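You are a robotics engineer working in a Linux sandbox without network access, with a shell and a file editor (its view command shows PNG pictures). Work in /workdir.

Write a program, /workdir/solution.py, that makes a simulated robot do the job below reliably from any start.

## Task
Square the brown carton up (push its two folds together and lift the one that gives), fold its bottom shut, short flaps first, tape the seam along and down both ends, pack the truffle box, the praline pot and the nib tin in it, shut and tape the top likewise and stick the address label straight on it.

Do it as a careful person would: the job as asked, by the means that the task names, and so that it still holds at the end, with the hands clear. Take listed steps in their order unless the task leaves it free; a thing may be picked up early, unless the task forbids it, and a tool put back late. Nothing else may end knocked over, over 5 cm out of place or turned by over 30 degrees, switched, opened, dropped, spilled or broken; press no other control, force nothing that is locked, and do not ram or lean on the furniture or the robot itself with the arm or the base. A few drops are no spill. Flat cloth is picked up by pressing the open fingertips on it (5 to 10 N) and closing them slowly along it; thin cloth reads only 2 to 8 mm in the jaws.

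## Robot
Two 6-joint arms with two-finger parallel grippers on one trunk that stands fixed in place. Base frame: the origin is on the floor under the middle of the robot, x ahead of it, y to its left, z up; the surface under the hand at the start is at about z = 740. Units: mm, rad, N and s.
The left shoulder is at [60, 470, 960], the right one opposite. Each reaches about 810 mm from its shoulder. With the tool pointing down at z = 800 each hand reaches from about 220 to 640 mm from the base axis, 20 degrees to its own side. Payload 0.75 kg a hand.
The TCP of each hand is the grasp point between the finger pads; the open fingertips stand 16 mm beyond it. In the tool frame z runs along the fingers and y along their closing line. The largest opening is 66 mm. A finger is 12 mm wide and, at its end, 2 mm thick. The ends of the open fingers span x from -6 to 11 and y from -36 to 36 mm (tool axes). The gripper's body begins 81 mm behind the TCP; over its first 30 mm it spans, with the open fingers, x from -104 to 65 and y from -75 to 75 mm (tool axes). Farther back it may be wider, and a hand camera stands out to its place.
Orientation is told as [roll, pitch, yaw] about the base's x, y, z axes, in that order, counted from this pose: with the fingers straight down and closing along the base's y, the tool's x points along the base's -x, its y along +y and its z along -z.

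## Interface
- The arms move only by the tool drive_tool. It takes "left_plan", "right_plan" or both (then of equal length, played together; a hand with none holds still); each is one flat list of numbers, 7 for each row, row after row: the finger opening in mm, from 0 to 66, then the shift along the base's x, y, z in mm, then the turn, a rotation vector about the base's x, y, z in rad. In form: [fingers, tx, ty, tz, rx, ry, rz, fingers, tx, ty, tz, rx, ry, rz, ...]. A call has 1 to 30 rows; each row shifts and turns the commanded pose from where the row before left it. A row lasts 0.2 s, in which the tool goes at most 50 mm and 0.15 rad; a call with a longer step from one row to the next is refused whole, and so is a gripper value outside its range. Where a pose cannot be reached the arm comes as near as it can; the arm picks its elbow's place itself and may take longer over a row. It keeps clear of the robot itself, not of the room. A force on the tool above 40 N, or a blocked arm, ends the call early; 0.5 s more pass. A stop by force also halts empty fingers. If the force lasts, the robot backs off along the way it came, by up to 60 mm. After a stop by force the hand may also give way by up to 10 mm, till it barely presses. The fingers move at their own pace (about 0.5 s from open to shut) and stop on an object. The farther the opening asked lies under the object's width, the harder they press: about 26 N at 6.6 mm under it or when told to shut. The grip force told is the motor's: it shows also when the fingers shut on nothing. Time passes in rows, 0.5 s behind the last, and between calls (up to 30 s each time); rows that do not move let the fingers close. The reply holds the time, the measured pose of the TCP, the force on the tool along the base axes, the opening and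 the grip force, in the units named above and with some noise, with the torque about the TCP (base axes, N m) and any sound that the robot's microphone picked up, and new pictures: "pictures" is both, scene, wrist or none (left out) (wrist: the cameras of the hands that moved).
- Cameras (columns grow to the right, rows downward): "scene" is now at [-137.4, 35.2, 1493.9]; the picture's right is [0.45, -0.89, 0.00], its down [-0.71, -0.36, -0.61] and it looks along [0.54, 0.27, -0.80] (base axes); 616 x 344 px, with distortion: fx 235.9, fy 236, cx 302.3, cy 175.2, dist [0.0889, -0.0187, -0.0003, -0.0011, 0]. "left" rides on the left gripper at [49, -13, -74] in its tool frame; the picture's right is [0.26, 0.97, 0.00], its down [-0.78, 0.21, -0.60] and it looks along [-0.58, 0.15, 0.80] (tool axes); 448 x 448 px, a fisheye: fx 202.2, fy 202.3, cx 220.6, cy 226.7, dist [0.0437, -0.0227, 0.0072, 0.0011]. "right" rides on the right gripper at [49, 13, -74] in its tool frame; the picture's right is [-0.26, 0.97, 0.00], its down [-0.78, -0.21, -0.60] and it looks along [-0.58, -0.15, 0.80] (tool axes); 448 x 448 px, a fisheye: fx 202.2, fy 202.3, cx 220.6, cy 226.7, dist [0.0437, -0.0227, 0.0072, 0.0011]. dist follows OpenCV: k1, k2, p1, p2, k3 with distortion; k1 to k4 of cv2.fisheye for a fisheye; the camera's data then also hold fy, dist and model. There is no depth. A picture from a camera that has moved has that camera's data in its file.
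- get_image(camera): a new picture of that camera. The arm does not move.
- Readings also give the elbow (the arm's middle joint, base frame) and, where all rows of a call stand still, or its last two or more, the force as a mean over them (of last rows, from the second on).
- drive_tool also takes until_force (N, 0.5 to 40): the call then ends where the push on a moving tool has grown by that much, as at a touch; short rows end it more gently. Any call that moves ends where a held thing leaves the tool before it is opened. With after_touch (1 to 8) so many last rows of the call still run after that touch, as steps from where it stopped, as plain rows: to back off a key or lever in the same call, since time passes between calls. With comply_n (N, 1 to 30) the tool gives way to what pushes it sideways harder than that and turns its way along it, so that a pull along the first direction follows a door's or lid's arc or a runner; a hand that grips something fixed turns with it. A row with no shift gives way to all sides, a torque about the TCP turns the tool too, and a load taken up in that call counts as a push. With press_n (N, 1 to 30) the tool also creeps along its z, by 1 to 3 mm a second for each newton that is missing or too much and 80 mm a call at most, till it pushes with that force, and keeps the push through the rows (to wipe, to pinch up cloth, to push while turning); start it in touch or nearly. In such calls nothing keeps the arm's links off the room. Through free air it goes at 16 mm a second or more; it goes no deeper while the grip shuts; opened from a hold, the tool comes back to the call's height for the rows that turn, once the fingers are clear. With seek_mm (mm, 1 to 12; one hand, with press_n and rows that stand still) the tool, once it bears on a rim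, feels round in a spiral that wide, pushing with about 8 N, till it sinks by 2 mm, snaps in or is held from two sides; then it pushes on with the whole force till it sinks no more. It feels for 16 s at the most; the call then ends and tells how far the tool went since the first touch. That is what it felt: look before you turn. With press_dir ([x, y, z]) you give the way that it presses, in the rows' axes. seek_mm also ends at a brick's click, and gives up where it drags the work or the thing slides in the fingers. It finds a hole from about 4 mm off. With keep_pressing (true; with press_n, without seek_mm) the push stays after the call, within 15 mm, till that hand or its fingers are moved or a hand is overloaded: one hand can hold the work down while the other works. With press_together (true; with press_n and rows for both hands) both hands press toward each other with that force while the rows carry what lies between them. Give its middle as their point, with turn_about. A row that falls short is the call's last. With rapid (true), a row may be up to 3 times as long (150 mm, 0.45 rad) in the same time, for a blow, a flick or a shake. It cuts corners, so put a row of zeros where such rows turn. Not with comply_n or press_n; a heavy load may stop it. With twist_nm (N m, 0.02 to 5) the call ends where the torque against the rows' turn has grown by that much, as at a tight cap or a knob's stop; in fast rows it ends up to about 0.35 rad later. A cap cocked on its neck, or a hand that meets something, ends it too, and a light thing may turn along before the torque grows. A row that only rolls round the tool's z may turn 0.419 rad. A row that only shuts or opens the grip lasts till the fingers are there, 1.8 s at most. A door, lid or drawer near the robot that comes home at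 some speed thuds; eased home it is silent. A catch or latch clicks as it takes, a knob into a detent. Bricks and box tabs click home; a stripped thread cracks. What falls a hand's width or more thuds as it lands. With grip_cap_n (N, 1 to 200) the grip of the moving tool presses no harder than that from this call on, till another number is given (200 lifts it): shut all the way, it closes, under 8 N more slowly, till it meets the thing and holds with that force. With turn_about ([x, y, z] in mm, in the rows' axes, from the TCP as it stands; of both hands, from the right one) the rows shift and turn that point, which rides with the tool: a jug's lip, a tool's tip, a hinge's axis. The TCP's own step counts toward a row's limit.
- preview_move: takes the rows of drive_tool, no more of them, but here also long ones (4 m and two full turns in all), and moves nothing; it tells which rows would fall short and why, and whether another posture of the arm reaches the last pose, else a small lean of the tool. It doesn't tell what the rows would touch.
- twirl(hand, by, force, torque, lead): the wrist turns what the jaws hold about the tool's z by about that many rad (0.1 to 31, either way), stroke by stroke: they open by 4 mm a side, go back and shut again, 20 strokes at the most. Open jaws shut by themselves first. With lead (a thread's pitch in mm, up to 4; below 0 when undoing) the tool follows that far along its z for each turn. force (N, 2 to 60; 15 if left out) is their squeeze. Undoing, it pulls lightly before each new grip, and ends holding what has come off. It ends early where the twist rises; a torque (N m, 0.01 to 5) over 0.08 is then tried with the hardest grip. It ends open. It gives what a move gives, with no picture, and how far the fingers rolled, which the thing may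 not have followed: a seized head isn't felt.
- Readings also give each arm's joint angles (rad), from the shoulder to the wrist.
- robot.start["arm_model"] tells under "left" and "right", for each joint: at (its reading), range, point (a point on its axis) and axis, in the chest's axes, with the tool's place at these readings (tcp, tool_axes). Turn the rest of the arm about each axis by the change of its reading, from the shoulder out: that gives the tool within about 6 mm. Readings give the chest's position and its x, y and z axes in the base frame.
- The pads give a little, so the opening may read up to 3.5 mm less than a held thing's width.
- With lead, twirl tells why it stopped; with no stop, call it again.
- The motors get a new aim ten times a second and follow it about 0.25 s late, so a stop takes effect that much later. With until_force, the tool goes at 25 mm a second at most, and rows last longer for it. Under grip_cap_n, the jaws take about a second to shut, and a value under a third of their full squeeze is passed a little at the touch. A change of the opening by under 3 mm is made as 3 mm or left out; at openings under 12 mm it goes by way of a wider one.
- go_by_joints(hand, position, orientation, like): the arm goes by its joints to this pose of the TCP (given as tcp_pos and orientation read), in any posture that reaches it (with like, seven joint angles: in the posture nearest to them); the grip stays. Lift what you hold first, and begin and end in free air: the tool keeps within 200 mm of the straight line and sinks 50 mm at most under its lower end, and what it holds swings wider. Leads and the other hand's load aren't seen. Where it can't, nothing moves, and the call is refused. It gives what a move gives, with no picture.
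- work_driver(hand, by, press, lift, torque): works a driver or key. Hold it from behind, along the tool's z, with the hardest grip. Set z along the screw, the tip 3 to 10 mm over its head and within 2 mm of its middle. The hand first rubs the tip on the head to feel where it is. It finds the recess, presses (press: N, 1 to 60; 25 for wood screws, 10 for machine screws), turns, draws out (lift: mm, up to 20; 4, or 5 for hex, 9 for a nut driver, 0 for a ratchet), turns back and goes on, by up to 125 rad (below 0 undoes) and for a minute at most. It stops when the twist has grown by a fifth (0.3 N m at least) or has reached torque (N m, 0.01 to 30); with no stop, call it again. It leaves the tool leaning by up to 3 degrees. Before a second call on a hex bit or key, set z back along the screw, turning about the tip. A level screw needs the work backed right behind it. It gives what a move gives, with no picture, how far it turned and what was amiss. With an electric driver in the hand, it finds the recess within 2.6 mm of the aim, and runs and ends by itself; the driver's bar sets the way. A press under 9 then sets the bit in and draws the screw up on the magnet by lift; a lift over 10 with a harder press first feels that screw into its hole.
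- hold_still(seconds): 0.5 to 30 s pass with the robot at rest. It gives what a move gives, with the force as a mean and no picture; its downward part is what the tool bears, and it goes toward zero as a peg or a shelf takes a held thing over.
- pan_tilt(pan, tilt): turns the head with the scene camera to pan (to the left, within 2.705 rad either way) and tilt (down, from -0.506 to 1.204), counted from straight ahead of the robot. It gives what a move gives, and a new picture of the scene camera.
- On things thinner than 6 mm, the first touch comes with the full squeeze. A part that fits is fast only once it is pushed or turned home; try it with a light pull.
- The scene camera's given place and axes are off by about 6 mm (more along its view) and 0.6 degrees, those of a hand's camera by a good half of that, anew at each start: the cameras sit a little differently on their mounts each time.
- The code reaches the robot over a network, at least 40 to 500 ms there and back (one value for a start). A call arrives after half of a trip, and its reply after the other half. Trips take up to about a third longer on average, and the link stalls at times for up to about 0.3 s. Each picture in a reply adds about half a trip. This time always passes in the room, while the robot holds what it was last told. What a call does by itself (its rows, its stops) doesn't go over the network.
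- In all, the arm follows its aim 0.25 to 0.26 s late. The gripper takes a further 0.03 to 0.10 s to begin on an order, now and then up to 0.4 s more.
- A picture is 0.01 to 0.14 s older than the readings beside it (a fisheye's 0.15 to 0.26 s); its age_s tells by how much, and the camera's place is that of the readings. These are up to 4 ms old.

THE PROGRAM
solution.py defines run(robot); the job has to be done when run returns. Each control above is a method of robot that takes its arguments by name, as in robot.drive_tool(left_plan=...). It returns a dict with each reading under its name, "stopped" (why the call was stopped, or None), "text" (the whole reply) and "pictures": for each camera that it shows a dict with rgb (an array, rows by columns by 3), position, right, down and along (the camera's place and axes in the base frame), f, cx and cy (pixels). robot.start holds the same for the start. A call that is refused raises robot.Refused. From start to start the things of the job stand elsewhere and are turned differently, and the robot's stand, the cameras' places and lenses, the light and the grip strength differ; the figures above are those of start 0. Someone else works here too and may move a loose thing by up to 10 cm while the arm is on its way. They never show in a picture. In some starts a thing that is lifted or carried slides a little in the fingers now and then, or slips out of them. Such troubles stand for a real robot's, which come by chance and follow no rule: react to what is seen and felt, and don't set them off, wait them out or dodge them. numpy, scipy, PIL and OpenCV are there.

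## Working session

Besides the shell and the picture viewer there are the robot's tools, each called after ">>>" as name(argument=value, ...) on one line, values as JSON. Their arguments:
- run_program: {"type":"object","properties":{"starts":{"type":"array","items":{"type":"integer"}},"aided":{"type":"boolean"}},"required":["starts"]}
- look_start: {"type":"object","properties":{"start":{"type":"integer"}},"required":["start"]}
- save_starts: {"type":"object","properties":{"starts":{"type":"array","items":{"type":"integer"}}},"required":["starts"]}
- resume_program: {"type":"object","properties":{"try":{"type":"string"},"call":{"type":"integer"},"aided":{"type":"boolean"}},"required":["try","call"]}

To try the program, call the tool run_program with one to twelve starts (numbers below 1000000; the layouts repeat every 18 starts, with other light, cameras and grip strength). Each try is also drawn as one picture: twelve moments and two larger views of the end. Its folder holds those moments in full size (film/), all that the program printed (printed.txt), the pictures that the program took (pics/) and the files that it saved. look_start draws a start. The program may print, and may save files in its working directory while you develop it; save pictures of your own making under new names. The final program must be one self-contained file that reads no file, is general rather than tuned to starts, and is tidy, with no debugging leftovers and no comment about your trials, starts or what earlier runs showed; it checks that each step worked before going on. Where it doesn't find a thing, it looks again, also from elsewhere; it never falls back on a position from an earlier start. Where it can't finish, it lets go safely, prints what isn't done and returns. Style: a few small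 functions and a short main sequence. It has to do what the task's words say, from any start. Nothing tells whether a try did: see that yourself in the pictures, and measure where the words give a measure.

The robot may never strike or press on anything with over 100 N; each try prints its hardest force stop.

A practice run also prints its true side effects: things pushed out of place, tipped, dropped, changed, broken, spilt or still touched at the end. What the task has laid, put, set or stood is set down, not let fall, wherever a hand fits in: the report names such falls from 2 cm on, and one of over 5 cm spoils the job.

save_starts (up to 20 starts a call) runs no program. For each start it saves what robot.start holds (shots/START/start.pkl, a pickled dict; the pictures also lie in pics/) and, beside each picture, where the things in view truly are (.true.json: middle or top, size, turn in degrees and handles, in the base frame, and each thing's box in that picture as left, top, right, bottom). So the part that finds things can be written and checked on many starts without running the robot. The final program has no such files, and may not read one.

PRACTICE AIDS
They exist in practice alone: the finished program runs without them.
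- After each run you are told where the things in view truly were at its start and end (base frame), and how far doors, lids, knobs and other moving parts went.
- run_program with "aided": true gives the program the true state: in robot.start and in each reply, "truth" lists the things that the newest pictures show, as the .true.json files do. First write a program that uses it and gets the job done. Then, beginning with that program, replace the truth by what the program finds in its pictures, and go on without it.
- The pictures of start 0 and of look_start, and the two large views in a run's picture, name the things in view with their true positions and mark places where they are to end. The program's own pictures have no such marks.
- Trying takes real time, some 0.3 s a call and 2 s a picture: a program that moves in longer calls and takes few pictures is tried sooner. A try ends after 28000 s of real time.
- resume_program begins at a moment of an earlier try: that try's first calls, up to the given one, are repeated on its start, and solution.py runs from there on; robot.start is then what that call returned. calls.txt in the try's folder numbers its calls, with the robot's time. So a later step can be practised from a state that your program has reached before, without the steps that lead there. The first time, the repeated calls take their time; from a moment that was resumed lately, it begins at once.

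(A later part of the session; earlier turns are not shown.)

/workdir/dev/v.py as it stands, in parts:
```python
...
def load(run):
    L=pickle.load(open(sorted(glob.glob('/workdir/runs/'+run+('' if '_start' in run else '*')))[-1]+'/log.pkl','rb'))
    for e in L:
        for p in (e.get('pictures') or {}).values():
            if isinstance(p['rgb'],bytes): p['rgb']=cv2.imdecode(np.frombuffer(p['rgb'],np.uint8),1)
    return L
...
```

```bash
cd /workdir && cat fin/5_setup.py fin/7_pack.py fin/9_main.py
```

```text
# ---------------------------------------------------------------- getting to know the scene and the arms

def survey(cell):
    cell.robot.pan_tilt(pan=0.0, tilt=0.95)
    for arm in cell.arms:
        arm.park()
    view, = cell.look("scene")
    for thing in (cell.carton, *cell.others):
        cell.find(thing, view)


def viewpoints(arm, carton, random):
    """Poses from which the hand's camera sees the flat carton, with the wrist in all kinds of postures."""
    corners, aims = np.vstack(carton.solids()), []
    while len(aims) < 9:
        p = carton.pose[0] + random.uniform((-220, -200, 130), (150, 200, 270)) - Y * 60 * HANDS[arm.hand]
        aim = Aim(p, lean(*random.uniform((-180, 0, -180), (180, 85, 180))), 66)
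        rays, roll = unit((corners - p) @ aim.R - vec(49, 0, -74)), abs(inverse(arm.hand, p, aim.R)[3])
        in_view = (rays @ vec(-0.58, -0.15 * HANDS[arm.hand], 0.8) > 0.5) & (rays[:, 0] > -0.4)
        if (in_view.mean() > 0.6 and np.digitize(roll, (0.8, 1.8)) == len(aims) % 3 and arm.ease(aim) > 20
                and p[0] < 640 and (p - aim.R[:, 2] * HAND)[0] > 200 and arm.points(aim)[:, 2].min() > 870):
            aims.append(aim)
    return sorted(aims, key=lambda aim: inverse(arm.hand, aim.p, aim.R)[3])


def calibrate(cell):
    """The flat carton serves as the pattern from which the cameras' mounts and the joints' offsets are learned."""
    carton, random = cell.carton, np.random.default_rng(0)
    cell.track(carton)
    views = []
    for arm in cell.arms:
        for aim in viewpoints(arm, carton, random):
            arm.travel(aim, floor=880, swing=0.14)
            cell.wait(0.5)
            views += cell.look(arm.hand)
        arm.park()
    views += cell.look("scene")
    unknowns = [(calibration, np.zeros(17), CAMERA_SPREAD if camera == "scene" else ARM_SPREAD)
                for camera, calibration in cell.calibrations.items()]
    shares = adjust(views, carton, unknowns + [(carton.place, carton.place.copy(), carton.spread)], (30, 20, 10, 5, 3, 2, 2))
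    require(shares.min() > 0.6, "the pictures of the carton do not agree")
    for thing in cell.others:
        cell.find(thing, views[-1])


# ---------------------------------------------------------------- squaring the carton up and standing it on end

def left_fold(place):
    return vec(*place[:2], TABLE + 4) + level(place[2]) * (110 + 75 * np.cos(rad(place[3])))


def right_fold(fold, yaw, corner):
    return fold - level(yaw) * (220 + 150 * np.cos(rad(corner))) + Z * 150 * np.sin(rad(corner))


def opening_room(cell, place):
    """The room that the hands have beside the folds of the flat carton at a place."""
    fold, along, yaw = left_fold(place), level(place[2]), place[2]
    return min(cell.left.ease(tips(fold + along * 14 - Z * 4, lean(yaw + 180, 2)), cell.others),
               cell.right.ease(tips(right_fold(fold, yaw, 0) - along * 12 + Z * 4, lean(yaw, 26)), cell.others))


def drag_into_place(cell):
    """Slides the flat carton under the fingertips to where both hands have room at its folds. It only turns while it slides."""
    right, carton = cell.right, cell.carton
    target = max(grid(range(380, 431, 10), range(-230, -149, 10), (86, 90, 94, 98), [2]),
                 key=lambda place: min(opening_room(cell, place), 25) - norm((place[:3] - (405, -170, 90)) * (1, 0.5, 3)) / 15)
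    for _ in range(4):
        cell.track(carton)
        if norm((carton.place - target)[:3] * (1, 1, 3)) < 12:
            return

        def on(place, height, force=0):
            return tips(vec(*place[:2], TABLE + 11 + height), lean(place[2] - 90, 5), 66, -Z * force)

        right.travel(on(carton.place, 50), floor=880)
        if cell.track(carton) > 8:
            continue
        right.move(on(carton.place, 6), step=12)
        right.move(on(carton.place, 0, 12), step=2, trim=0)
        strokes = np.linspace(carton.place, target, 3 + 2 * int(abs(target - carton.place)[2] / 7))
        strokes[1::2, :2] -= 20 * (len(strokes) > 3)
        right.move([on(place, 0, 12) for place in strokes[1:]], step=8, swing=0.04, trim=0)
        right.move([on(target, 2), on(target, 60)], step=10)
        carton.place[:3] = target[:3]
        right.park()
    raise Trouble("the flat carton does not slide into place")


def square_up(cell):
    """The left fingers stop the one fold while the right ones push and lift the other, on to the creases' end."""
    left, right, carton = cell.left, cell.right, cell.carton
    drag_into_place(cell)
    fold, yaw = left_fold(carton.place), carton.place[2]
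    along = level(yaw)

    def stop(gap, height, tilt=2, force=0):
        return tips(fold + along * gap + Z * height, lean(yaw + 180, tilt), 66, -Z * force)

    def lift(corner, bite, height):
        return tips(right_fold(fold, yaw, corner) + along * bite + Z * height, lean(yaw, 26), 66)

    left.travel(stop(15, 90), floor=880)
    right.travel(lift(0, -12, 80), floor=880)
    require(cell.track(carton) < 6, "the carton has moved")
    cell.both(stop(14, 12), lift(0, -12, 14), step=12)
    cell.both(stop(13, 2), lift(0, -12, 4), step=4)
    left.move(stop(13, -4, force=12), step=2, trim=0)
    right.move(lift(0, 26, 4), step=5, trim=0)
    right.move([lift(corner, 30 - corner / 5, -3) for corner in (8, 16, 25, 42)], step=6, trim=0)
    for share, corner, tilt in ((0, 44, 2), (0.3, 52, 7), (0.55, 60, 14), (0.75, 75, 32), (0.95, 90, 45), (1, 102, 50)):
        shift = share * (fold[1] + 115)
        cell.both(stop(8 - shift, 3, tilt), lift(corner, 18 - corner / 7 - shift, -2), step=6, trim=0)
    carton.place[:], carton.spread[3] = (*(fold - along * (shift + 95))[:2], yaw, 101), 10
    cell.track(carton)
    require(carton.place[3] > 80, "the carton has not opened")
    fold, yaw = left_fold(carton.place), carton.place[2]
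    left.move([stop(35, 15, 48), stop(70, 100, 35), stop(110, 190, 25)], trim=0)
    left.park()
    right.move([lift(corner, 4, 0) for corner in (115, 125, 135, 139)], step=8, trim=0)
    cell.wait(8)
    right.move([lift(corner, 4, 5) for corner in (130, 115, 100, 85, 75)] + [lift(75, -40, 45)], step=8, trim=0)
    carton.place[:] = *(fold - along * 110)[:2], yaw, 90
    cell.track(carton)
    require(abs(carton.place[3] - 90) < 10, "the carton has not stayed square")


def stand_on_end(cell):
    """Pinches the roof at the bottom end and stands the carton bottom up where both hands can work on it."""
    right, carton, place = cell.right, cell.carton, vec(408, -148, 127, 90)
    pivot, out, _ = carton.flap("near", 0, LOWER)
    flat = frame(-out, -Z)

    def at(back, height, pitch):
        return Aim(pivot + out * back + Z * height, turn(np.cross(out, Z) * rad(pitch)) @ flat)

    def over(height):
        far = level(place[2] - 90)
        return Aim(vec(*place[:2], TABLE + 177 + height) + far * 77, frame(-Z, -far))

    right.travel(at(100, 110, 30)._replace(opening=60), floor=960)
    require(cell.track(carton) < 6, "the carton has moved")
    right.move(at(104, 24, 14), step=20)
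    right.move([at(50, 14, 5), at(5, 0, 0)], step=10)
    right.grip(0)
    require(1 < right.width < 8, "the carton's roof is not between the fingers")
    right.holding = carton
    right.move([at(5, 80, 15), at(-25, 130, 50), over(40)], swing=0.08, trim=0)
    right.move(over(15), step=10)
    right.move(over(0), step=4, trim=0)
    right.holding = None
    right.grip(40)
    right.park(floor=980)
    carton.place[:], carton.standing = place, True
    cell.track(carton)


# ---------------------------------------------------------------- packing

def reach_for(cell, arm, thing, hover):
    """Brings a hand over a thing, and follows the thing if it has been moved meanwhile."""
    for _ in range(4):
        arm.travel(hover(), floor=cell.carton.rim if arm is cell.right else 900)
        if cell.track(thing, arm.hand) < 10:
            return
    raise Trouble(f"the {thing.name} does not stay in its place")


# ---------------------------------------------------------------- the job

STEPS = [("finding the things", survey), ("calibrating the arms", calibrate), ("squaring the carton up", square_up),
         ("standing it bottom up", stand_on_end), ("folding the bottom", fold_bottom), ("taping the bottom", tape_seam),
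         ("turning it over", turn_over), ("folding the top", fold_top), ("taping the top", tape_seam)]


def run(robot):
    cell = Cell(robot)
    for number, (name, step) in enumerate(STEPS):
        step(cell)
```

```bash
cd /workdir && cat fin/6_close.py
```

```text
# ---------------------------------------------------------------- folding the flaps

LONG_FLAP = {"left": "far", "right": "near"}


def on_flap(carton, wall, radius, angle, gap, tilt, opening, skew=0, aside=0, force=0):
    """Fingertips on the outside of a flap that is folded by `angle`, `radius` from its crease."""
    pivot, span, normal = carton.flap(wall, angle)
    point = pivot + span * radius + normal * gap + level(carton.place[2]) * aside
    return tips(point, lean(heading(-carton.wall(wall)[1]) + skew, tilt), opening, -normal * force)


def on_long_flap(carton, hand, angle, gap=6, aside=25):
    force = 4 * min(1, angle / 22) * (gap <= 6)
    return on_flap(carton, LONG_FLAP[hand], 62 - angle / 11, angle, gap, 50, 0, 45 - 5 * HANDS[hand], aside, force)


def come_to(cell, aims):
    """Brings hands next to the carton, and makes sure that it is still where it was."""
    for _ in range(3):
        for arm, aim in aims().items():
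            arm.travel(aim, floor=cell.carton.rim)
        if cell.track(cell.carton) < 8:
            return
    raise Trouble("the carton does not stay in its place")


def fold_short_flaps(cell):
    """Both hands push at once, so that the carton stays put."""
    carton = cell.carton

    def at(radius, angle, gap, tilt=52):
        return {arm: on_flap(carton, arm.hand, radius, angle, gap, tilt, 60) for arm in cell.arms}

    come_to(cell, lambda: at(65, 0, 28))
    cell.move(at(58, 0, 15))
    for radius, angle in ((58, 10), (58, 30), (55, 50), (50, 70), (45, 93)):
        cell.move(at(radius, angle, 7), step=6, hold=1)
    cell.wait(2)
    for angle, gap in ((65, 10), (35, 14), (30, 35)):
        cell.move(at(55, angle, gap), step=10, hold=0, trim=0)
    carton.fold(HANDS, 54)


def crease(cell, wall):
    """Squeezes a short flap against its wall from above, so that it stays level when it is let go."""
    right, carton = cell.right, cell.carton

    def astride(opening, height, gap):
        pivot, _, out = carton.flap(wall, 0)
        return tips(pivot - out * (opening / 2 - 2 - gap) + Z * height, frame(-Z, out * -HANDS[wall]), opening)

    come_to(cell, lambda: {right: astride(58, 65, 10)})
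    right.move(astride(58, 0, 10), step=6, hold=1)
    right.move(astride(58, -27, 10), step=5)
    right.move(astride(50, -27, 2), step=5)
    right.move(astride(22, -27, 0), step=4, hold=6, trim=0)
    require(right.width < 30, f"the {wall} short flap does not give way")
    cell.wait(4)
    right.move(astride(54, -27, 6), step=5, trim=0)
    right.move(astride(54, 70, 6), step=12, hold=0, trim=0)
    carton.fold([wall], 88)


def push_long_flaps(cell, arms, angles, aside=25):
    for angle in angles:
        cell.move({arm: on_long_flap(cell.carton, arm.hand, angle, aside=aside) for arm in arms}, step=5, hold=1, trim=0.4)


def release_long_flaps(cell, aside=25):
    carton = cell.carton
    cell.wait(6)
    cell.move({arm: [on_long_flap(carton, arm.hand, angle, 10, aside) for angle in (70, 50, 35)] for arm in cell.arms}, step=10, trim=0)
    for arm in cell.arms:
        arm.park(floor=carton.rim)
    carton.fold(WALLS, 88)
    carton.fold(LONG_FLAP.values(), 52)
    cell.track(carton, flaps=LONG_FLAP.values())
    require(min(carton.flaps[wall, UPPER] for wall in WALLS) > 38, "a long flap has not folded")


def fold_bottom(cell):
    carton = cell.carton
    fold_short_flaps(cell)
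    cell.left.park(floor=carton.rim)
    for wall in HANDS:
        crease(cell, wall)
    come_to(cell, lambda: {arm: on_long_flap(carton, arm.hand, 0, 28) for arm in cell.arms[::-1]})
    for gap in (18, 8):
        cell.move({arm: on_long_flap(carton, arm.hand, 0, gap) for arm in cell.arms}, step=6)
    push_long_flaps(cell, cell.arms, range(8, 90, 8))
    release_long_flaps(cell)


def fold_top(cell):
    """The pots leave no room to crease the left short flap, so it is held down till the near long flap covers it."""
    left, right, carton = cell.left, cell.right, cell.carton
    fold_short_flaps(cell)
    left.move(on_flap(carton, "left", 60, 30, 45, 52, 0))
    crease(cell, "right")
    come_to(cell, lambda: {right: on_long_flap(carton, "right", 0, 28, 45)})
    right.move(on_long_flap(carton, "right", 0, 12, 45), step=8)
    left.move(on_flap(carton, "left", 40, 50, 10, 50, 0), step=8, hold=1)
    for angle in (65, 80, 90):
        left.move(on_flap(carton, "left", 40, angle, 6, 50, 0, force=(angle - 50) / 8), step=4, trim=0.4)
    left.move(on_flap(carton, "left", 36, 94, 5, 50, 0, force=12), step=3, trim=0)
    push_long_flaps(cell, [right], range(8, 41, 8), 45)
    left.shift(Z * 12 + level(carton.place[2]) * 25, push=NO_PUSH, step=6, hold=0, trim=0)
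    left.shift(Z * 50 + level(carton.place[2]) * 60, step=12, hold=0)
    push_long_flaps(cell, [right], range(48, 90, 8), 45)
    right.move(on_long_flap(carton, "right", 90, 4, 45)._replace(push=-Z * 11), trim=0)
    carton.fold(("left", "near"), 88)
    come_to(cell, lambda: {left: on_long_flap(carton, "left", 0, 28, 45)})
    left.move(on_long_flap(carton, "left", 0, 10, 45), step=8)
    push_long_flaps(cell, [left], range(8, 90, 8), 45)
    release_long_flaps(cell, 45)


# ---------------------------------------------------------------- taping

def find_roller(cell, gun):
    shares = adjust(cell.look("right"), gun, [(gun.slip, np.zeros(6), gun.spread)], (30, 15, 6, 3, 2))
    require(shares[0] > 0.4, "the tape gun is not in the hand as it should be")
    return gun.at(GUN_ROLLER)


def take_gun(cell):
    right, lying = cell.right, cell.gun

    def over(height):
        return Aim(lying.at(HeldGun.grip + Z * (GUN_AXIS + height)), yawed(lying.place[2]) @ handle_grasp(44), 50)

    reach_for(cell, right, lying, lambda: over(70))
    right.move(over(20))
    right.move(over(0), step=5)
    right.grip(0, grip_cap_n=200)
    require(17 < right.width < 27, "the tape gun's handle is not between the fingers")
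    gun = right.holding = HeldGun(right)
    right.push_point = gun.in_tool(X * 30)
    right.shift(Z * 60, push=Z * 4, step=8, hold=3, trim=0)
    find_roller(cell, gun)
    return gun


def put_gun_back(cell, gun):
    right, lying = cell.right, cell.gun

    def over(height):
        return gun.aim(0 * Z, lying.at(Z * (GUN_AXIS + height)), yawed(lying.place[2]))

    right.travel(over(120), floor=cell.carton.top()[2] + 50, load=gun.in_tool(GUN_BULK), swing=0.07)
    find_roller(cell, gun)
    right.move(over(30))
    right.move(over(8), step=5)
    right.move(over(-2)._replace(push=NO_PUSH), step=3, trim=0)
    right.holding, right.push_point = None, np.zeros(3)
    right.grip(50)
    right.shift(Z * 80, step=10)


def hold_down(cell, along, far, skew, opening):
    """The left fingertips come down on the long flaps and keep them and the carton in place."""
    R = lean(cell.carton.place[2] + 180 + skew, 50)
    cell.left.move(tips(cell.carton.top(along, far, 38), R, opening), step=10, hold=1)
    cell.left.move([tips(cell.carton.top(along, far, up), R, push=-Z * force) for up, force in ((22, 2), (10, 5), (4, 9))], step=4, trim=0)


def run_tape(cell, gun):
    """Up the right wall, along the seam and down the left wall, steered by where the roller is seen to be."""
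    left, right, carton = cell.left, cell.right, cell.carton
    t = level(carton.place[2])
    steady = HeldGun(right)
    steady.slip = gun.slip.copy()

    def aim(along, up, rake):
        return steady.aim(GUN_ROLLER, carton.top(along, 0, up), frame(np.cross(Z, t), -t) @ yawed(-rake))

    def roll(*way, against=NO_PUSH, force=0, gain=0.8, step=5, swing=0.05, hold=2):
        pressing = {"press_n": force, "press_dir": against.tolist()} if force else {}
        right.move([aim(*stop) for stop in way], step=step, swing=swing, hold=hold, trim=0, **pressing)
        error = find_roller(cell, gun) - carton.top(way[-1][0], 0, way[-1][1])
        require(norm(error) < 45, "the tape gun has left its path")
        right.error[:3] = gain * (error - against * (against @ error))

    right.travel(aim(-164, 10, 50), floor=carton.top()[2] + 60, load=gun.in_tool(GUN_BULK), swing=0.07)
    roll((-149, -32, 52), step=15)
    roll((-132, -32, 52))
    roll((-128, -32, 52), against=t, force=4, hold=12)
    roll((-126, -12, 50), against=t, force=4, step=3)
    roll((-126, 14, 46), step=3, gain=1)
    roll((-104, 16, 0), swing=0.08)
    roll((-102, 13, 0), against=-Z, force=1, hold=10)
    for along, rake in ((-70, -8), (-30, -12)):
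        roll((along, 12, rake), against=-Z, force=1)
    left.shift(Z * 45 + t * 30, push=NO_PUSH, step=8, hold=0, trim=0)
    hold_down(cell, 60, 58, -45, 0)
    for along in (20, 70, 96):
        roll((along, 12, -12), against=-Z, force=1)
    roll((98, 32, -12), gain=1)
    roll((118, 18, -52), swing=0.08)
    roll((130, 14, -52), (131, -2, -52))
    roll((126, -2, -52), against=-t, force=4, hold=10)
    for up in (-22, -36):
        roll((126, up, -52), against=-t, force=4, step=3)
    for along, rake in ((126, -42), (126, -34), (129, -26)):
        roll((along, -36, rake), against=t)
    roll((180, -36, -26), (180, 40, -26), step=8, gain=1)
    right.travel(aim(-164, 100, 10), floor=carton.top()[2] + 110, load=gun.in_tool(GUN_BULK), swing=0.07)
    left.shift(Z * 45, push=NO_PUSH, step=8, trim=0)
    left.park()


def tape_seam(cell):
    left, right, carton = cell.left, cell.right, cell.carton
    gun = take_gun(cell)
    come_to(cell, lambda: {left: tips(carton.top(8, 0, 60), lean(carton.place[2] + 180, 50), 66)})
    hold_down(cell, 8, 0, 0, 66)
    carton.fold(WALLS, 90)
    cell.track(carton)
    run_tape(cell, gun)
    put_gun_back(cell, gun)
    cell.track(carton)
    for arm in cell.arms:
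        side = HANDS[arm.hand]
        arm.travel(Aim(carton.top(-190 * side, 0, 30), lean(carton.place[2] + 97 - 97 * side, 40), 66), floor=carton.top()[2] + 30)
        view, = cell.look(arm.hand)
        strip = [carton.top(-114 * side, 0, -down) for down in (8, 16, 24)] + [carton.top(-along * side) for along in range(10, 110, 15)]
        require(sample(view.likeness("orange"), view.project(np.array(strip))).min() > 0.4, "the tape does not run over the seam's end")
        arm.park()


# ---------------------------------------------------------------- turning the carton over

def turn_over(cell):
    """The left fingertips are a pivot on one end wall; the right ones press on the other and roll the carton round."""
    carton, place = cell.carton, vec(390, -166, 124, 90)

    def between_hands(p, yaw, tilt=83, roll=0, gap=0, force=9):
        t = level(yaw)
        spin, pivot = turn(-t * rad(roll)), lean(yaw + 184, 79, 15)
        driver = spin @ lean(yaw, tilt if roll < 90 else 180 - tilt, 180)
        return {cell.left: tips(p + t * (114 + gap) - spin @ Z * 11, pivot, 0, -t * force),
                cell.right: tips(p - t * (114 + gap + 6 * np.cos(rad(tilt))) - driver @ X * 2, driver, 50, t * force)}

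    def carry(*stops, step=4, swing=0.03, trim=0, hold=1):
        cell.move({arm: [stop[arm] for stop in stops] for arm in cell.arms}, step=step, swing=swing, trim=trim, hold=hold)

    come_to(cell, lambda: between_hands(carton.top(up=-49), carton.place[2], gap=35, force=0))
    start, high, end = carton.top(up=-74), vec(390, -150, 895), vec(*place[:2], TABLE + 74)
    for gap, force in ((20, 0), (6, 0), (0, 0), (0, 4.5), (0, 9)):
        carry(between_hands(start, carton.place[2], gap=gap, force=force), step=3 + gap / 4, trim=0.8 * (gap > 0), hold=2)
    carry(between_hands(start + Z * 15, carton.place[2]), between_hands(high, 122, 90))
    carry(*[between_hands(high, 122, 90, roll) for roll in range(20, 181, 20)], swing=0.12)
    carry(between_hands(end + Z * 25, place[2], roll=180), between_hands(end, place[2], roll=180))
    for force in (4.5, 0):
        carry(between_hands(end, place[2], roll=180, force=force), hold=2)
    carry(between_hands(end + Z * 10, place[2], 80, 180, 20, 0), step=6, swing=0.08)
    carry(between_hands(end + Z * 150, place[2], 65, 180, 45, 0), step=20, swing=0.08)
    carton.place[:] = place
    for wall in WALLS:
        carton.flaps[wall, LOWER][0], carton.flaps[wall, UPPER][0] = 90, 0
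    for arm in cell.arms:
        arm.park()
    cell.track(carton)
```

```bash
cd /workdir && cat dev/harness.py dev/build.py dev/dry2.py dev/stubs.py dev/smoke.py dev/v.py
```

```text
# ================= DEV HARNESS
import pickle,sys,traceback,base64,zlib,time
np.set_printoptions(precision=1,suppress=True,linewidth=200)
LOGF=open('log.txt','w');LOG=[]
def say(*a): print(*a,file=LOGF,flush=True)
def I(v): return str(np.round(v).astype(int).tolist()).replace(' ','')
def where():
    f=sys._getframe(2);o=[]
    while f:
        if f.f_code.co_name not in('play','move','both','shift','grip','look','call','run','<listcomp>','wait','<module>','track2','run0') and f.f_globals is globals(): o.append(f.f_code.co_name)
        f=f.f_back
    return '<'.join(o[:2])
def flapline(T):
    return ' '.join('%s=%.0f'%(''.join(w[0] for w in n.split()[2:]),t['now']) for n,t in sorted(T.items()) if 'now' in t and abs(t['now'])>2.5 and 'back wall' not in n and 'right wall' not in n)
def truecarton(T):
    T={n[13:]:t for n,t in T.items() if n.startswith('brown carton')}
    th=[T[n+' wall']['now'] if n!='back' else 180-T['back wall']['now'] for n in('left','right','back') if n+' wall' in T]
    th=rad(np.mean(th)) if th else np.pi/2;d=vec(-np.cos(th),np.sin(th),0);m=vec(d[1],-d[0],0);P=[];Q=[]
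    for n,c in {'left':110*X+2*m,'right':-110*X-2*m,'front':-75*d-2*Y,'back':75*d+2*Y}.items():
        for e,w in((-1,' bottom flap'),(1,' top flap')):
            if n+w in T: P.append(c+Z*e*(44 if n in HANDS else 48));Q.append(T[n+w]['pivot'])
        w=n+' wall' if n!='front' else ''
        if w in T: P.append(c);Q.append(T[w]['centre'])
    if len(P)<4: return None
    P,Q=np.array(P),np.array(Q);R=Rotation.align_vectors(Q-Q.mean(0),P-P.mean(0))[0].as_matrix();p=Q.mean(0)-R@P.mean(0)
    return vec(p[0],p[1],heading(R[:,0]),np.degrees(th)),p,R
def trueplace(T,thing):
    if thing.name=='carton': t=truecarton(T);return t and (t[0],t[1][2])
    t=T.get({'tape gun':'red tape gun'}.get(thing.name,thing.name))
    return t and (vec(*t['centre'][:2],t['yaw']+90*(thing.name=='address label')),t['centre'][2])
class Spy:
    def __init__(s,robot): s.r=robot;s.start=robot.start;s.Refused=robot.Refused;s.n=N0;s.T={};s.cell=None;s.now={}
    def __getattr__(s,name):
        def call(**k):
            w=where()
            if FILM and name=='drive_tool' and any(f in w for f in FILM): k['pictures']='both'
            s.n+=1;r=getattr(s.r,name)(**k);e=dict(r,n=s.n,tag=w,call=name);LOG.append(e);c=s.cell
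            s.now={t['name']:t for t in r.get('truth') or []} or s.now;s.T.update(s.now)
            if name=='get_image': e['of']={k:v for k,v in c.reply.items() if k not in('pictures','truth')};e['state']=snapshot(c)
            for l in r['text'].split('\n'):
                if l and not l.startswith(('left_','right_','time_s','chest','head pan','stops so','left joints','right joints','pictures')) and name!='get_image': say('   >>',l[:200])
            if name=='drive_tool':
                o=''
                for a in c.arms:
                    if a.hand+'_plan' in k:
                        p,R=true_pose(a.hand,joint_reading(r,a.hand),a.calibration)
                        o+=' %s%s e%s F%s w%.1f'%(a.hand[0].upper(),I(p),I(p-a.goal.p),I(r[a.hand+'_ft_force']),r[a.hand+'_width'])
                t=truecarton(s.now) if k.get('pictures') else None
                say(s.n,w+o,'| '+flapline(s.now)+' '+I([*t[0],t[1][2]]) if t else '')
            return r
        return call
def snapshot(c):
    keep=lambda o,*no:{k:v for k,v in o.__dict__.items() if k not in no}
    return pickle.dumps({'cal':c.calibrations,'things':[keep(t,'patches','parts','bulk') for t in(c.carton,*c.others)],'arms':[keep(a,'cell','holding') for a in c.arms],
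        'holding':[a.holding and a.holding.name for a in c.arms],'cell':keep(c,'robot','reply','left','right','arms','calibrations','carton','gun','label','goods'),'names':[t.name for t in(c.carton,*c.others)]})
def restore(c,blob):
    d=pickle.loads(blob);T={t.name:t for t in(c.carton,*c.others)};c.calibrations=d['cal'];c.__dict__.update(d['cell'])
    for n,v in zip(d['names'],d['things']): T[n].__dict__.update(v)
    c.goods=[g for g in c.goods if g.name in d['names']]
    for a,v,h in zip(c.arms,d['arms'],d['holding']): a.__dict__.update(v);a.holding=T.get(h)
fit0=fit
def fit(views,thing,flaps=()):
    q=fit0(views,thing,flaps);t=trueplace(SPY.now,thing) 
    e='' if not t else 'err %s z%.0f'%(np.round(np.r_[(thing.place-t[0])[:2],wrap((thing.place-t[0])[2:],180)*(thing.spread[2:]>0)],1),t[1])
    say('  %d fit'%SPY.n,thing.name,I(thing.place),'q',I(q*100),e,*(['flaps',I([thing.flaps[f,UPPER][0] for f in flaps]),flapline(SPY.now)] if flaps else []));return q
def roller_truth(gun):
    t=SPY.now.get('red tape gun')
    if not t or 'handles' not in t: return ''
    C=vec(*t['centre']);d=unit(C-t['handles'][0]);w=gun.at(Z)-gun.at(0*Z);w=unit(w-d*(d@w));G=np.c_[d,np.cross(w,d),w]@turn(-Z*rad(10.3))
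    return 'vs truth '+I((gun.at(GUN_ROLLER)-C-G@GUN_ROLLER)@SPY.cell.carton.pose[1])
if 'find_roller' in globals():
    find_roller0=find_roller
    def find_roller(cell,gun,*a):
        r=find_roller0(cell,gun,*a);say('      roller s,near,z',I((r-cell.carton.top())@cell.carton.pose[1]),'slip',I(gun.slip*[57,57,57,1,1,1]),roller_truth(gun));return r
run0=run;cell0=Cell.__init__
def init(c,robot):
    cell0(c,robot);robot.cell=c
    if STATE: restore(c,zlib.decompress(base64.b64decode(STATE)))
Cell.__init__=init
def spied(i,step):
    def go(cell):
        if not any(e.get('step')==i for e in LOG): pickle.dump((SPY.n,snapshot(cell)),open('state%d.pkl'%i,'wb'))
        LOG.append({'step':i});say('== step',i,STEPS0[i][0],'call',SPY.n,'cpu %.0f'%time.process_time())
        try: step(cell)
        except Exception: say(''.join(traceback.format_exc().splitlines(True)[-7:]));raise
    return go
STEPS0=list(STEPS);STEPS[:]=[(n,spied(i,f)) for i,(n,f) in enumerate(STEPS0)][FIRST:LAST+1]
def run(robot):
    global SPY
    SPY=Spy(robot)
    try:
        run0(SPY)
        if LAST+1<len(STEPS0): pickle.dump((SPY.n,snapshot(SPY.cell)),open('state%d.pkl'%(LAST+1),'wb'))
    except Exception: say('ABORT',traceback.format_exc()[-300:]);print('abort')
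    say('== end call',SPY.n,'cpu %.0f'%time.process_time())
    for e in LOG:
        for p in (e.get('pictures') or {}).values(): p['rgb']=cv2.imencode('.png',p['rgb'])[1].tobytes()
    pickle.dump(LOG,open('log.pkl','wb'))
# build.py final | build.py FIRST LAST [run] [film,tags] : writes solution.py
import sys,glob,pickle,base64,zlib
src=''.join(open(f).read() for f in sorted(glob.glob('/workdir/fin/[0-9]*.py')))
a=sys.argv[1:]
if a[0]!='final':
    n0,state=0,''
    if len(a)>2 and a[2]!='-':
        d=sorted(glob.glob('/workdir/runs/'+a[2]+'*'))[-1];n0,blob=pickle.load(open(d+'/state%s.pkl'%a[0],'rb'));state=base64.b64encode(zlib.compress(blob)).decode()
        print('resume',d.split('/')[-1],'call',n0)
    src+='\nFIRST,LAST,N0,FILM,STATE=%s,%s,%d,%r,%r\n'%(a[0],a[1],n0,a[3].split(',') if len(a)>3 else [],state)+open('/workdir/dev/harness.py').read()
open('/workdir/solution.py','w').write(src)
# dry2.py [layouts] : runs the final modules against an ideal robot; prints the tightest margins per step. env OFF=seed for joint offsets
exec(open('/workdir/dev/v.py').read())
import traceback,warnings;warnings.simplefilter('ignore')
LAY=pickle.load(open('/workdir/dev/layouts.pkl','rb'));START=pickle.load(open('/workdir/shots/0/start.pkl','rb'))
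def setq(c,a,q):
    p,R=forward(a.hand,q);c.reply[a.hand+'_tcp_pos']=p;c.reply[a.hand+'_orientation']=Rotation.from_matrix(R@DOWN.T).as_euler('xyz');c.reply[a.hand+'_joint angles']=np.insert(q,2,0)
def tag():
    f=sys._getframe(2)
    while f.f_code.co_name in('play','move','both','shift','grip','travel','park','roll','carry','come_to','push_long_flaps','hold_down'): f=f.f_back
    return '%s:%d'%(f.f_code.co_name,f.f_lineno)
def limb(a,q):
    P=chain(a.hand,q+a.calibration[6:12])[0];return np.linspace(P[2],P[4],7)
def note(k,v,t):
    if v<W.get(k,(1e9,))[0]: W[k]=(v,t)
def play(c,tracks,hold,trim,**o):
    t=tag();N[0]+=1+len(next(iter(tracks.values())))//30;N[1]+=len(next(iter(tracks.values())))+hold+2.5
    for i in range(len(next(iter(tracks.values())))):
        for a,tr in tracks.items():
            q,w,push=tr[i];h=a.hand[0].upper();note(h+'jump',-abs(q-a.aim).max()*100+25,t);a.row(q,w,push,a.bias);p,R=a.goal[:2];wr=p-R[:,2]*200;sp=norm(wr-shoulder(a.hand))
            note(h+'lim',100*margin(q),t+'q%d'%(1+np.argmin(np.minimum(q-LOWEST,HIGHEST-q))));note(h+'q5',100*q[4]-10,t);note(h+'reach',min(603-sp,sp-160),t);note(h+'deck',max(wr[0]-205,wr[2]-860),t)
            H=a.points(Aim(p,R,w))
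            for th in c.others:
                if th is not a.holding and not(th is c.gun and h=='R' and ('gun' in t or 'reach_for' in t)) and th is not getattr(c,'busy',0): note(h+th.name.split()[-1],distance(th,H),t)
        if i%2==0:
            A,B=[a.points(a.goal._replace(opening=a.opening)) for a in c.arms];LA,LB=[limb(a,a.aim) for a in c.arms];d=lambda u,v:norm(u[:,None]-v,axis=2).min()
            note('arms',min(d(A,B)-15,d(A,LB)-40,d(LA,B)-40,d(LA,LB)-70),t)
    for a in tracks: setq(c,a,a.aim);c.reply[a.hand+'_width']=a.opening if a.opening>0 else WIDTH.get(t.split(':')[0],3)
WIDTH={};SKIP=set()
d0=drag_into_place
def drag_into_place(c): d0(c);c.dragged=c.carton.place[:3].copy()
Cell.play=play;Cell.track=lambda c,*a,**k:0;Cell.wait=lambda *a:0;Cell.look=lambda c,*a:[0]*len(a)
def find(c,th,view): th.place[:3]=[v for n,v in LAY[k].items() if n.endswith(th.name.split()[-1])][0]
Cell.find=find
class Fake:
    Refused=ZeroDivisionError
    def __getattr__(s,n): return lambda **k:0
if os.path.exists('/workdir/dev/stubs.py'): exec(open('/workdir/dev/stubs.py').read())
for k in [int(x) for x in sys.argv[1:]] or range(18):
    f=Fake();f.start=dict(START);c=Cell(f);out=[];N=[0,0]
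    if os.environ.get('OFF'):
        for a in c.arms: a.calibration[6:12]=np.random.default_rng([k,int(os.environ['OFF']),HANDS[a.hand]+1]).normal(size=6)*ARM_SPREAD[6:12]
    for i,(name,step) in enumerate(STEPS):
        if step is calibrate: continue
        W={}
        try: step(c)
        except Exception: out.append(traceback.format_exc()[-400:]);break
        if step is square_up and os.environ.get('V'): out.append(str(c.dragged))
        if i>=int(os.environ.get('F',0)): out+=['%s=%.0f(%s)'%(n,v,t) for n,(v,t) in W.items() if v<float(os.environ.get('M',8))]
    print(k,*out,'| calls %d t %.0f'%(N[0],N[1]*.2) if os.environ.get('V') else '')
WIDTH.update(take_gun=22)
def find_roller(cell,gun): return gun.at(GUN_ROLLER)
def sample(*a): return np.ones(3)
class V0:
    likeness=project=lambda *a:0
Cell.look=lambda c,*a:[V0()]*len(a)
# runs solution.py against a stub that returns the start's pictures: catches harness errors
import runpy,pickle,os,sys,numpy as np
os.chdir('/tmp');S=runpy.run_path('/workdir/solution.py');G=S['run'].__globals__
class F:
    Refused=ZeroDivisionError;start=pickle.load(open('/workdir/shots/0/start.pkl','rb'))
    def __getattr__(s,n): return lambda **k:dict(s.start,stopped=None,text='',pictures={c:dict(p) for c,p in s.start['pictures'].items()})
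S['run'](F())
if os.path.exists('log.txt'): print(''.join(open('log.txt').readlines()[-4:])[-500:])
# offline access to the final modules
import glob,pickle,sys,os,time
for f in sorted(glob.glob('/workdir/fin/[0-9]*.py')): exec(compile(open(f).read(),f,'exec'))
np.set_printoptions(precision=2,suppress=True,linewidth=180)
def load(run):
    L=pickle.load(open(sorted(glob.glob('/workdir/runs/'+run+('' if '_start' in run else '*')))[-1]+'/log.pkl','rb'))
    for e in L:
        for p in (e.get('pictures') or {}).values():
            if isinstance(p['rgb'],bytes): p['rgb']=cv2.imdecode(np.frombuffer(p['rgb'],np.uint8),1)
    return L
def truths(L):
    T={}
    for r in L:
        for t in r.get('truth') or []: T[t['name']]=t
    return T
def newcal(): return {n:np.zeros(17) for n in('left','right','scene')}
def draw(view,thing,reach=3,k=2):
    im=cv2.resize(view.picture['rgb'][:,:,::-1],None,fx=k,fy=k,interpolation=cv2.INTER_CUBIC);S=thing.solids();m,n=outline(view,S)
    for u in view.project(between(np.vstack(S),m)): cv2.circle(im,tuple(np.int32((u+.5)*k)),1,(255,0,0),-1)
    for u in match(view,thing,reach)[1]: cv2.circle(im,tuple(np.int32((u+.5)*k)),1,(0,255,0),-1)
    return im
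def mont(ims,n=3,S=440,f='/tmp/m.png'):
    ims=[cv2.resize(i,(S,int(S*ims[0].shape[0]/ims[0].shape[1])),interpolation=cv2.INTER_AREA) for i in ims]
    while len(ims)%n: ims.append(ims[0]*0)
    cv2.imwrite(f,np.vstack([np.hstack(ims[i:i+n]) for i in range(0,len(ims),n)]))

def flatview(run):
    L=load(run);T=truths(L);t=T['brown carton left wall'];b=T['brown carton back wall']
    yaw=np.mean([heading(vec(*T['brown carton %s top flap'%n]['handles'][0])-T['brown carton %s bottom flap'%n]['pivot'])+90 for n in('left','back','front')])
    c=(vec(*t['centre'])+b['centre'])/2-level(yaw)*17.5
    C=Carton();C.place[:3]=c[0],c[1],yaw;cal=newcal()
    V=[View(n,p,r['of'],cal[n]) for r in L if 'of' in r for n,p in r['pictures'].items()]
    S=[View('scene',r['pictures']['scene'],r,cal['scene']) for r in L[1:] if 'scene' in (r.get('pictures') or {})]
    return C,cal,V,S
def shot(s):
    import json
    r=pickle.load(open('/workdir/shots/%d/start.pkl'%s,'rb'));T={}
    for f in glob.glob('/workdir/shots/%d/pics/*.true.json'%s):
        d=json.load(open(f))
        for t in (d if isinstance(d,list) else d['things']): T[t['name']]=t
    return r,T
```

```bash
cd /workdir && time F=4 python3 dev/dry2.py 2>&1 | cut -c1-330
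```

```text
0 Ljump=-8(run_tape:196) Ldeck=6(turn_over:254) Rlim=3(turn_over:251q2) Rgun=1(turn_over:248) Lq5=4(fold_short_flaps:38) Ljump=-24(run_tape:196) 
1 Ljump=-8(run_tape:196) Ldeck=6(turn_over:254) Rlim=3(turn_over:251q2) Rgun=2(turn_over:248) Lq5=4(fold_short_flaps:38) Ljump=-24(run_tape:196) 
2 Ljump=-8(run_tape:196) Ldeck=6(turn_over:254) Rlim=3(turn_over:251q2) Rgun=-22(turn_over:251) Lq5=4(fold_short_flaps:38) Ljump=-24(run_tape:196) 
3 Rjump=-6(take_gun:134) Rlim=5(put_gun_back:155q4) Rq5=-3(reach_for:6) Ljump=-8(run_tape:196) Ldeck=6(turn_over:254) Rlim=3(turn_over:251q2) Lq5=4(fold_short_flaps:38) Rjump=-6(take_gun:134) Rlim=5(put_gun_back:155q4) Rq5=-3(reach_for:6) Ljump=-24(run_tape:196) 
4 Ljump=-8(run_tape:196) Ldeck=6(turn_over:254) Rlim=3(turn_over:251q2) Rgun=-4(turn_over:251) Lq5=4(fold_short_flaps:38) Ljump=-24(run_tape:196) 
5 Rjump=-6(take_gun:134) Rq5=-2(reach_for:6) Ljump=-8(run_tape:196) Ldeck=6(turn_over:254) Rlim=3(turn_over:251q2) Lq5=4(fold_short_flaps:38) Rjump=-6(take_gun:134) Rq5=-2(reach_for:6) Ljump=-24(run_tape:196) 
6 Ljump=-8(run_tape:196) Ldeck=6(turn_over:254) Rlim=3(turn_over:251q2) Rgun=-23(turn_over:251) Lq5=4(fold_short_flaps:38) Ljump=-24(run_tape:196) 
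7 Ljump=-8(run_tape:196) Ldeck=6(turn_over:254) Rlim=3(turn_over:251q2) Lq5=4(fold_short_flaps:38) Ljump=-24(run_tape:196) 
8 Ljump=-8(run_tape:196) Ldeck=6(turn_over:254) Rlim=3(turn_over:251q2) Lq5=4(fold_short_flaps:38) Ljump=-24(run_tape:196) 
9 Rlim=-6(put_gun_back:155q4) Ljump=-8(run_tape:196) Ldeck=6(turn_over:254) Rlim=3(turn_over:251q2) Lq5=4(fold_short_flaps:38) Rlim=-6(put_gun_back:155q4) Ljump=-24(run_tape:196) 
10 Ljump=-8(run_tape:196) Ldeck=6(turn_over:254) Rlim=3(turn_over:251q2) Lq5=4(fold_short_flaps:38) Ljump=-24(run_tape:196) 
11 Ljump=-8(run_tape:196) Ldeck=6(turn_over:254) Rlim=3(turn_over:251q2) Lq5=4(fold_short_flaps:38) Ljump=-24(run_tape:196) 
12 Ljump=-8(run_tape:196) Ldeck=6(turn_over:254) Rlim=3(turn_over:251q2) Rgun=7(turn_over:248) Lq5=4(fold_short_flaps:38) Ljump=-24(run_tape:196) 
13 Ljump=-8(run_tape:196) Ldeck=6(turn_over:254) Rlim=3(turn_over:251q2) Rgun=-5(turn_over:251) Lq5=4(fold_short_flaps:38) Ljump=-24(run_tape:196) 
14 Ljump=-8(run_tape:196) Ldeck=6(turn_over:254) Rlim=3(turn_over:251q2) Lq5=4(fold_short_flaps:38) Ljump=-24(run_tape:196) 
15 Ljump=-8(run_tape:196) Ldeck=6(turn_over:254) Rlim=3(turn_over:251q2) Lq5=4(fold_short_flaps:38) Ljump=-24(run_tape:196) 
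16 Ljump=-8(run_tape:196) Ldeck=6(turn_over:254) Rlim=3(turn_over:251q2) Rgun=3(turn_over:248) Lq5=4(fold_short_flaps:38) Ljump=-24(run_tape:196) 
17 Ljump=-8(run_tape:196) Ldeck=6(turn_over:254) Rlim=3(turn_over:251q2) Rgun=2(turn_over:248) Lq5=4(fold_short_flaps:38) Ljump=-24(run_tape:196) 
real	0m44.769s
user	0m44.914s
sys	0m0.052s
```

```bash
cd /workdir && python3 -c "
import pickle,numpy as np
L=pickle.load(open('dev/layouts.pkl','rb'))
for k in range(18): print(k,{n.split()[-1]:[int(x) for x in v] for n,v in L[k].items()})
" && cat dev/pack1.py dev/label1.py dev/e29.py dev/e32.py dev/e33.py dev/e34.py
```

```text
0 {'carton': [480, -130, 90], 'box': [578, 88, 3], 'pot': [405, 134, 6], 'tin': [380, 346, 5], 'label': [615, 200, 0], 'gun': [508, -464, 10]}
1 {'carton': [480, -130, 90], 'box': [495, 131, 169], 'pot': [369, 118, -7], 'tin': [342, 278, -19], 'label': [615, 200, 0], 'gun': [504, -463, 10]}
2 {'carton': [512, -187, 91], 'box': [585, 83, -62], 'pot': [472, 274, 31], 'tin': [414, 148, 168], 'label': [616, 263, -32], 'gun': [565, -441, 17]}
3 {'carton': [464, -161, 111], 'box': [464, 281, 29], 'pot': [399, 171, 175], 'tin': [342, 308, 168], 'label': [641, 169, 29], 'gun': [624, -480, 0]}
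4 {'carton': [383, -222, 102], 'box': [473, 243, -52], 'pot': [446, 106, 103], 'tin': [310, 284, -172], 'label': [591, 36, 26], 'gun': [501, -453, 17]}
5 {'carton': [507, -128, 90], 'box': [505, 219, 112], 'pot': [396, 134, 70], 'tin': [405, 275, -57], 'label': [680, 173, 36], 'gun': [629, -463, -5]}
6 {'carton': [424, -179, 114], 'box': [475, 250, 8], 'pot': [395, 113, 51], 'tin': [267, 304, -92], 'label': [569, 57, 23], 'gun': [555, -439, 7]}
7 {'carton': [454, -179, 84], 'box': [474, 111, -94], 'pot': [470, 268, -172], 'tin': [387, 317, 5], 'label': [638, 195, -16], 'gun': [490, -495, 22]}
8 {'carton': [489, -180, 79], 'box': [490, 204, -55], 'pot': [381, 294, -32], 'tin': [379, 129, 10], 'label': [634, 168, 9], 'gun': [484, -482, 1]}
9 {'carton': [490, -141, 98], 'box': [342, 144, -13], 'pot': [603, 88, 32], 'tin': [338, 292, 52], 'label': [477, 260, 4], 'gun': [449, -514, -9]}
10 {'carton': [430, -180, 90], 'box': [444, 230, 160], 'pot': [481, 63, 4], 'tin': [381, 107, -17], 'label': [565, 150, 0], 'gun': [457, -510, 10]}
11 {'carton': [450, -144, 80], 'box': [507, 217, -117], 'pot': [444, 95, 75], 'tin': [348, 224, -139], 'label': [615, 150, 0], 'gun': [509, -514, 9]}
12 {'carton': [432, -110, 87], 'box': [446, 242, 88], 'pot': [361, 165, -37], 'tin': [335, 306, -50], 'label': [615, 200, 0], 'gun': [507, -470, 9]}
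13 {'carton': [389, -106, 65], 'box': [370, 202, 4], 'pot': [352, 289, 96], 'tin': [491, 276, 103], 'label': [620, 119, -15], 'gun': [502, -451, 16]}
14 {'carton': [500, -211, 74], 'box': [400, 187, 78], 'pot': [458, 61, -46], 'tin': [616, 263, 177], 'label': [637, 104, 20], 'gun': [483, -524, 7]}
15 {'carton': [430, -180, 90], 'box': [485, 156, 97], 'pot': [336, 164, -71], 'tin': [350, 289, 134], 'label': [565, 150, 0], 'gun': [457, -508, 10]}
16 {'carton': [480, -130, 90], 'box': [491, 250, -16], 'pot': [433, 100, 143], 'tin': [419, 339, 61], 'label': [615, 200, 0], 'gun': [509, -467, 9]}
17 {'carton': [480, -130, 90], 'box': [383, 289, -99], 'pot': [325, 136, 30], 'tin': [563, 90, 97], 'label': [615, 200, 0], 'gun': [507, -464, 10]}
def grid(*axes): return np.stack(np.meshgrid(*axes),-1).reshape(-1,len(axes))
def hull(w):
    P=[grid((2-a,2+a),(-w/2-t,-w/2,w/2,w/2+t),[z]) for z,a,t in((16,6,2),(-14,19,15),(-45,30,28))]
    return np.vstack(P+[grid((-25,25),(-75,-38,0,38,75),(-72,-100)),grid((37,62),(-25,25),(-62,-86)),grid((-45,-104),(-22,22),(-95,-130)),grid((-25,25),(-30,30),(-140,-200))])
OPEN=hull(66)
def clearance(P,things):
    c=99
    for p,az,half,top in things:
        d=abs((P-p)@Rz(rad(az)))[:,:2]-half
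        c=min(c,np.maximum(np.linalg.norm(np.maximum(d,0),axis=1)+np.minimum(d.max(1),0),P[:,2]-top).min())
    return c
def ease(h,p,R,things):
    q=ik(h,p,R);w=p-R[:,2]*HAND
    return min(clearance(p+OPEN@R.T,things),100*margin(q),100*q[4]-25,600-np.linalg.norm(w-sh(h)),max(w[0]-205,w[2]-865))
SIZE={'truffle box':(65,22.5,34),'praline pot':(27,27,67),'nib tin':(28,28,72),'label feeder':(75,60,75)}
def prism(n,p,az): return (A(p[0],p[1],0),az,A(*SIZE[n][:2]),740+SIZE[n][2])
def plan(n,p,yaw,things,tilt,off):
    box=n=='truffle box';z=740+SIZE[n][2]-(4 if box else 10);best=(-99,)
    p=A(p[0],p[1],z);picks={t:max((ease('left',p,lean(a,t),things)-t/20,a) for a in((yaw,yaw+180) if box else range(-180,180,15))) for t in(0,12,24,36)}
    for x,y,az in grid(range(310,530,25),range(0,140,20),range(20,110,20)):
        H=A(x,y,z);foot=grid((-1,0,1),(-1,1),[0])*SIZE[n]@Rz(rad(az)).T+H*A(1,1,0)
        s=min(clearance(foot,things)+5,foot[:,0].min()-255,ease('right',H+level(az)*off,lean(az,tilt),things))
        if s<best[0]: continue
        for t,(e,a) in picks.items():
            for a2 in((az,az-180) if box else range(-120,1,40)):
                k=min(s,e,ease('left',H,lean(a2,t),things),25)+.1*min(s,25)+.1*min(e,25)-5
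                if k>best[0]: best=(k,(p,lean(a,t)),(H,lean(a2,t)),(H+level(az)*off,lean(az,tilt)),(x,y,az,t,a,a2,round(s),round(e)))
    return best
def take(b,h,n,p,R,F=12):
    c=A(*b.T[n]['centre'])
    b.travel(h,(p+Z*90,R,66),z=940 if h=='right' else 900)
    b.go(**{h:(p+Z*35,R)},v=15,hold=2,pictures='wrist');d=A(*b.T[n]['centre'])-c
    if np.linalg.norm(d)>5: say('moved',d);b.rel(h,Z*60);return False
    b.go(**{h:(p,R)},v=8,hold=2)
    b.grip(h,0,n=7,grip_cap_n=F,free=False,tag='grip')
    b.rel(h,Z*100,v=12,hold=2,pictures='both',tag='lift');return True
def pack(b,B,n,things,a,s,tilt,off,yaw=0):
    for i in range(3):
        t=b.T[n];k,pick,put,again,info=plan(n,t['centre'],t['yaw'],things,tilt,off);say(n,k,np.array(info))
        if take(b,'left',n,*pick): break
    p,R=put;hang=[(0,0,75)]
    b.travel('left',(p+Z*100,R),z=850,load=hang)
    b.go(left=(p+Z*15,R),v=12,hold=2);b.go(left=(p,R),v=4,hold=2,free=False,tag='down');b.grip('left',66,free=False)
    b.rel('left',Z*100,v=15);b.travel('left',PARK['left'],z=900,pictures='scene');say(b.T[n],p)
    for i in range(3):
        c=p if DRY else A(*b.T[n]['centre'])
        if take(b,'right',n,again[0]+(c-p)*A(1,1,0),again[1]): break
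    t=unit(B.R[:,0]*A(1,1,0));t*=np.sign(t[1]);f=np.cross(t,Z);p=B.p*A(1,1,0)+t*a+f*s+Z*(p[2]+5);R=lean(heading(f*s)+yaw,tilt)
    b.rel('right',Z*90,v=15)
    b.travel('right',(p+Z*190,R),z=930,load=hang,pictures='both');say(b.T[n])
    b.go(right=(p+Z*165,R),v=10,hold=2)
    for z in(120,70,25): b.go(right=(p+Z*z,R),v=10,hold=2,pictures='both',tag='z%d'%z);truebox(b.last)
    b.go(right=(p,R),v=4,hold=2,free=False,pictures='both',tag='down');truebox(b.last)
    b.grip('right',2*SIZE[n][1]+10,free=False)
    b.rel('right',Z*180,v=12,pictures='both',tag='out');B=truebox(b.last);say(b.T[n],(A(*b.T[n]['centre'])-B.p)@np.c_[t,f,Z]);return B
def lab(b):
    t=b.T['address label'];say('    label',t['centre'],t['size'],t['yaw'],t.get('tilt'),t['foot_top_z'],'tool',(A(*t['centre'])-b.L.p)@b.L.R)
def takelabel(b,tilt=72):
    l=b.T.get('address label',{'yaw':-90,'centre':(615,200,815)});az=l['yaw']+90;d=level(az);p=A(*l['centre'])-d*55;R=lean(az,tilt,90)
    b.travel('left',(p-d*60+Z*15,R,24),z=900,pictures='both',tag='near')
    b.go(left=(p-d*26+Z*2,R),v=10,hold=2,pictures='both',tag='near')
    b.go(left=(p+Z*2,R),v=5,hold=2,pictures='both',tag='in');lab(b)
    b.grip('left',0,free=False,pictures='both',tag='pinch');lab(b)
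    for k in(15,35,70): b.rel('left',-d*k+Z*k/4,v=5,hold=1,free=False,pictures='both',tag='pull');lab(b)
    b.rel('left',Z*60,v=10,hold=1,pictures='both',tag='up');lab(b)
def laylabel(b,B):
    c,t=seam(B);w=np.cross(Z,t);at=lambda s,z,k:(c+t*s+Z*z,lean(heading(-t),k,90))
    for s,z,k in((44,62,72),(46,48,72),(52,32,70),(55,20,66),(55,13,64)): b.go(left=at(s,z,k),v=5,hold=2,pictures='both',tag='lay');lab(b);b.look('right')
    R=lean(heading(t),28,0);on=lambda s,z,f=0:(*tip(c+t*s+Z*z,R,44),-Z*f)
    b.travel('right',on(-40,40),z=900)
    b.go(right=on(-40,6),v=8,hold=1);b.go(right=on(-40,0,6),v=3,hold=2,free=False,pictures='both',tag='press');lab(b)
    b.go(right=on(-5,0,6),v=5,hold=2,free=False,pictures='both',tag='rub');lab(b)
    b.grip('left',10,free=False,pictures='both',tag='open');lab(b)
    for s,z in((70,18),(100,30)): b.go(left=at(s,z,64),v=4,hold=1,free=False,pictures='both',tag='out');lab(b)
    b.go(left=at(160,80,64),v=15,hold=1,pictures='both',tag='out');lab(b)
    b.go(right=on(50,0,6),v=5,hold=2,free=False,pictures='both',tag='rub');lab(b)
    b.go(right=on(50,60),v=8,hold=2,free=False,pictures='both',tag='off');lab(b)
    b.travel('right',(A(700,-180,900),lean(0,55),66),z=900,pictures='wrist',tag='leaflet')
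def main(b):
    b.r.pan_tilt(pan=.1,tilt=.95);B=truebox(b.look());b.travel('left',PARK['left'],z=950);b.travel('right',(A(420,-330,1060),lean(20,20)),z=960);b.look()
    todo=['truffle box','praline pot','nib tin']
    for k in((-20,20,26,20),(33,32,22,0),(33,-32,22,0,-10)):
        n=todo.pop(0);things=[prism(m,b.T[m]['centre'],b.T[m]['yaw']) for m in todo]+[prism('label feeder',(625,200),0),(B.p*A(1,1,0),heading(B.R[:,0]),A(114,79),916)]
        B=pack(b,B,n,things,*k)
def ends_look(b,B):
    c,t=seam(B)
    for h in SG:
        d=t*SG[h];b.travel(h,(c-d*190+Z*25,lean(heading(d)+(15 if h=='left' else 0),45),66),z=900,pictures='wrist',tag='end')
def main(b):
    B=truebox(b.look());say(b.r.preview_move(right_plan=[50,0,0,0,0,0,0]));say(b.r.preview_move(right_plan=[50,10,0,0,0,0,0,50,800,0,0,0,0,0])['text']);ends_look(b,B)
def main(b):
    B=truebox(b.look());c,t=seam(B)
    takelabel(b)
    b.travel('right',(c+A(130,-150,90),lean(100,60),66),z=900)
    R=lean(heading(-t),72,90)
    b.go(left=(c+t*150+Z*110,R),v=15,hold=1);b.go(left=(c+t*55+Z*90,R),v=15,hold=2,pictures='both',tag='over');lab(b);b.look('right')
def main(b):
    B=truebox(b.look());b.L.w=0;laylabel(b,B)
```

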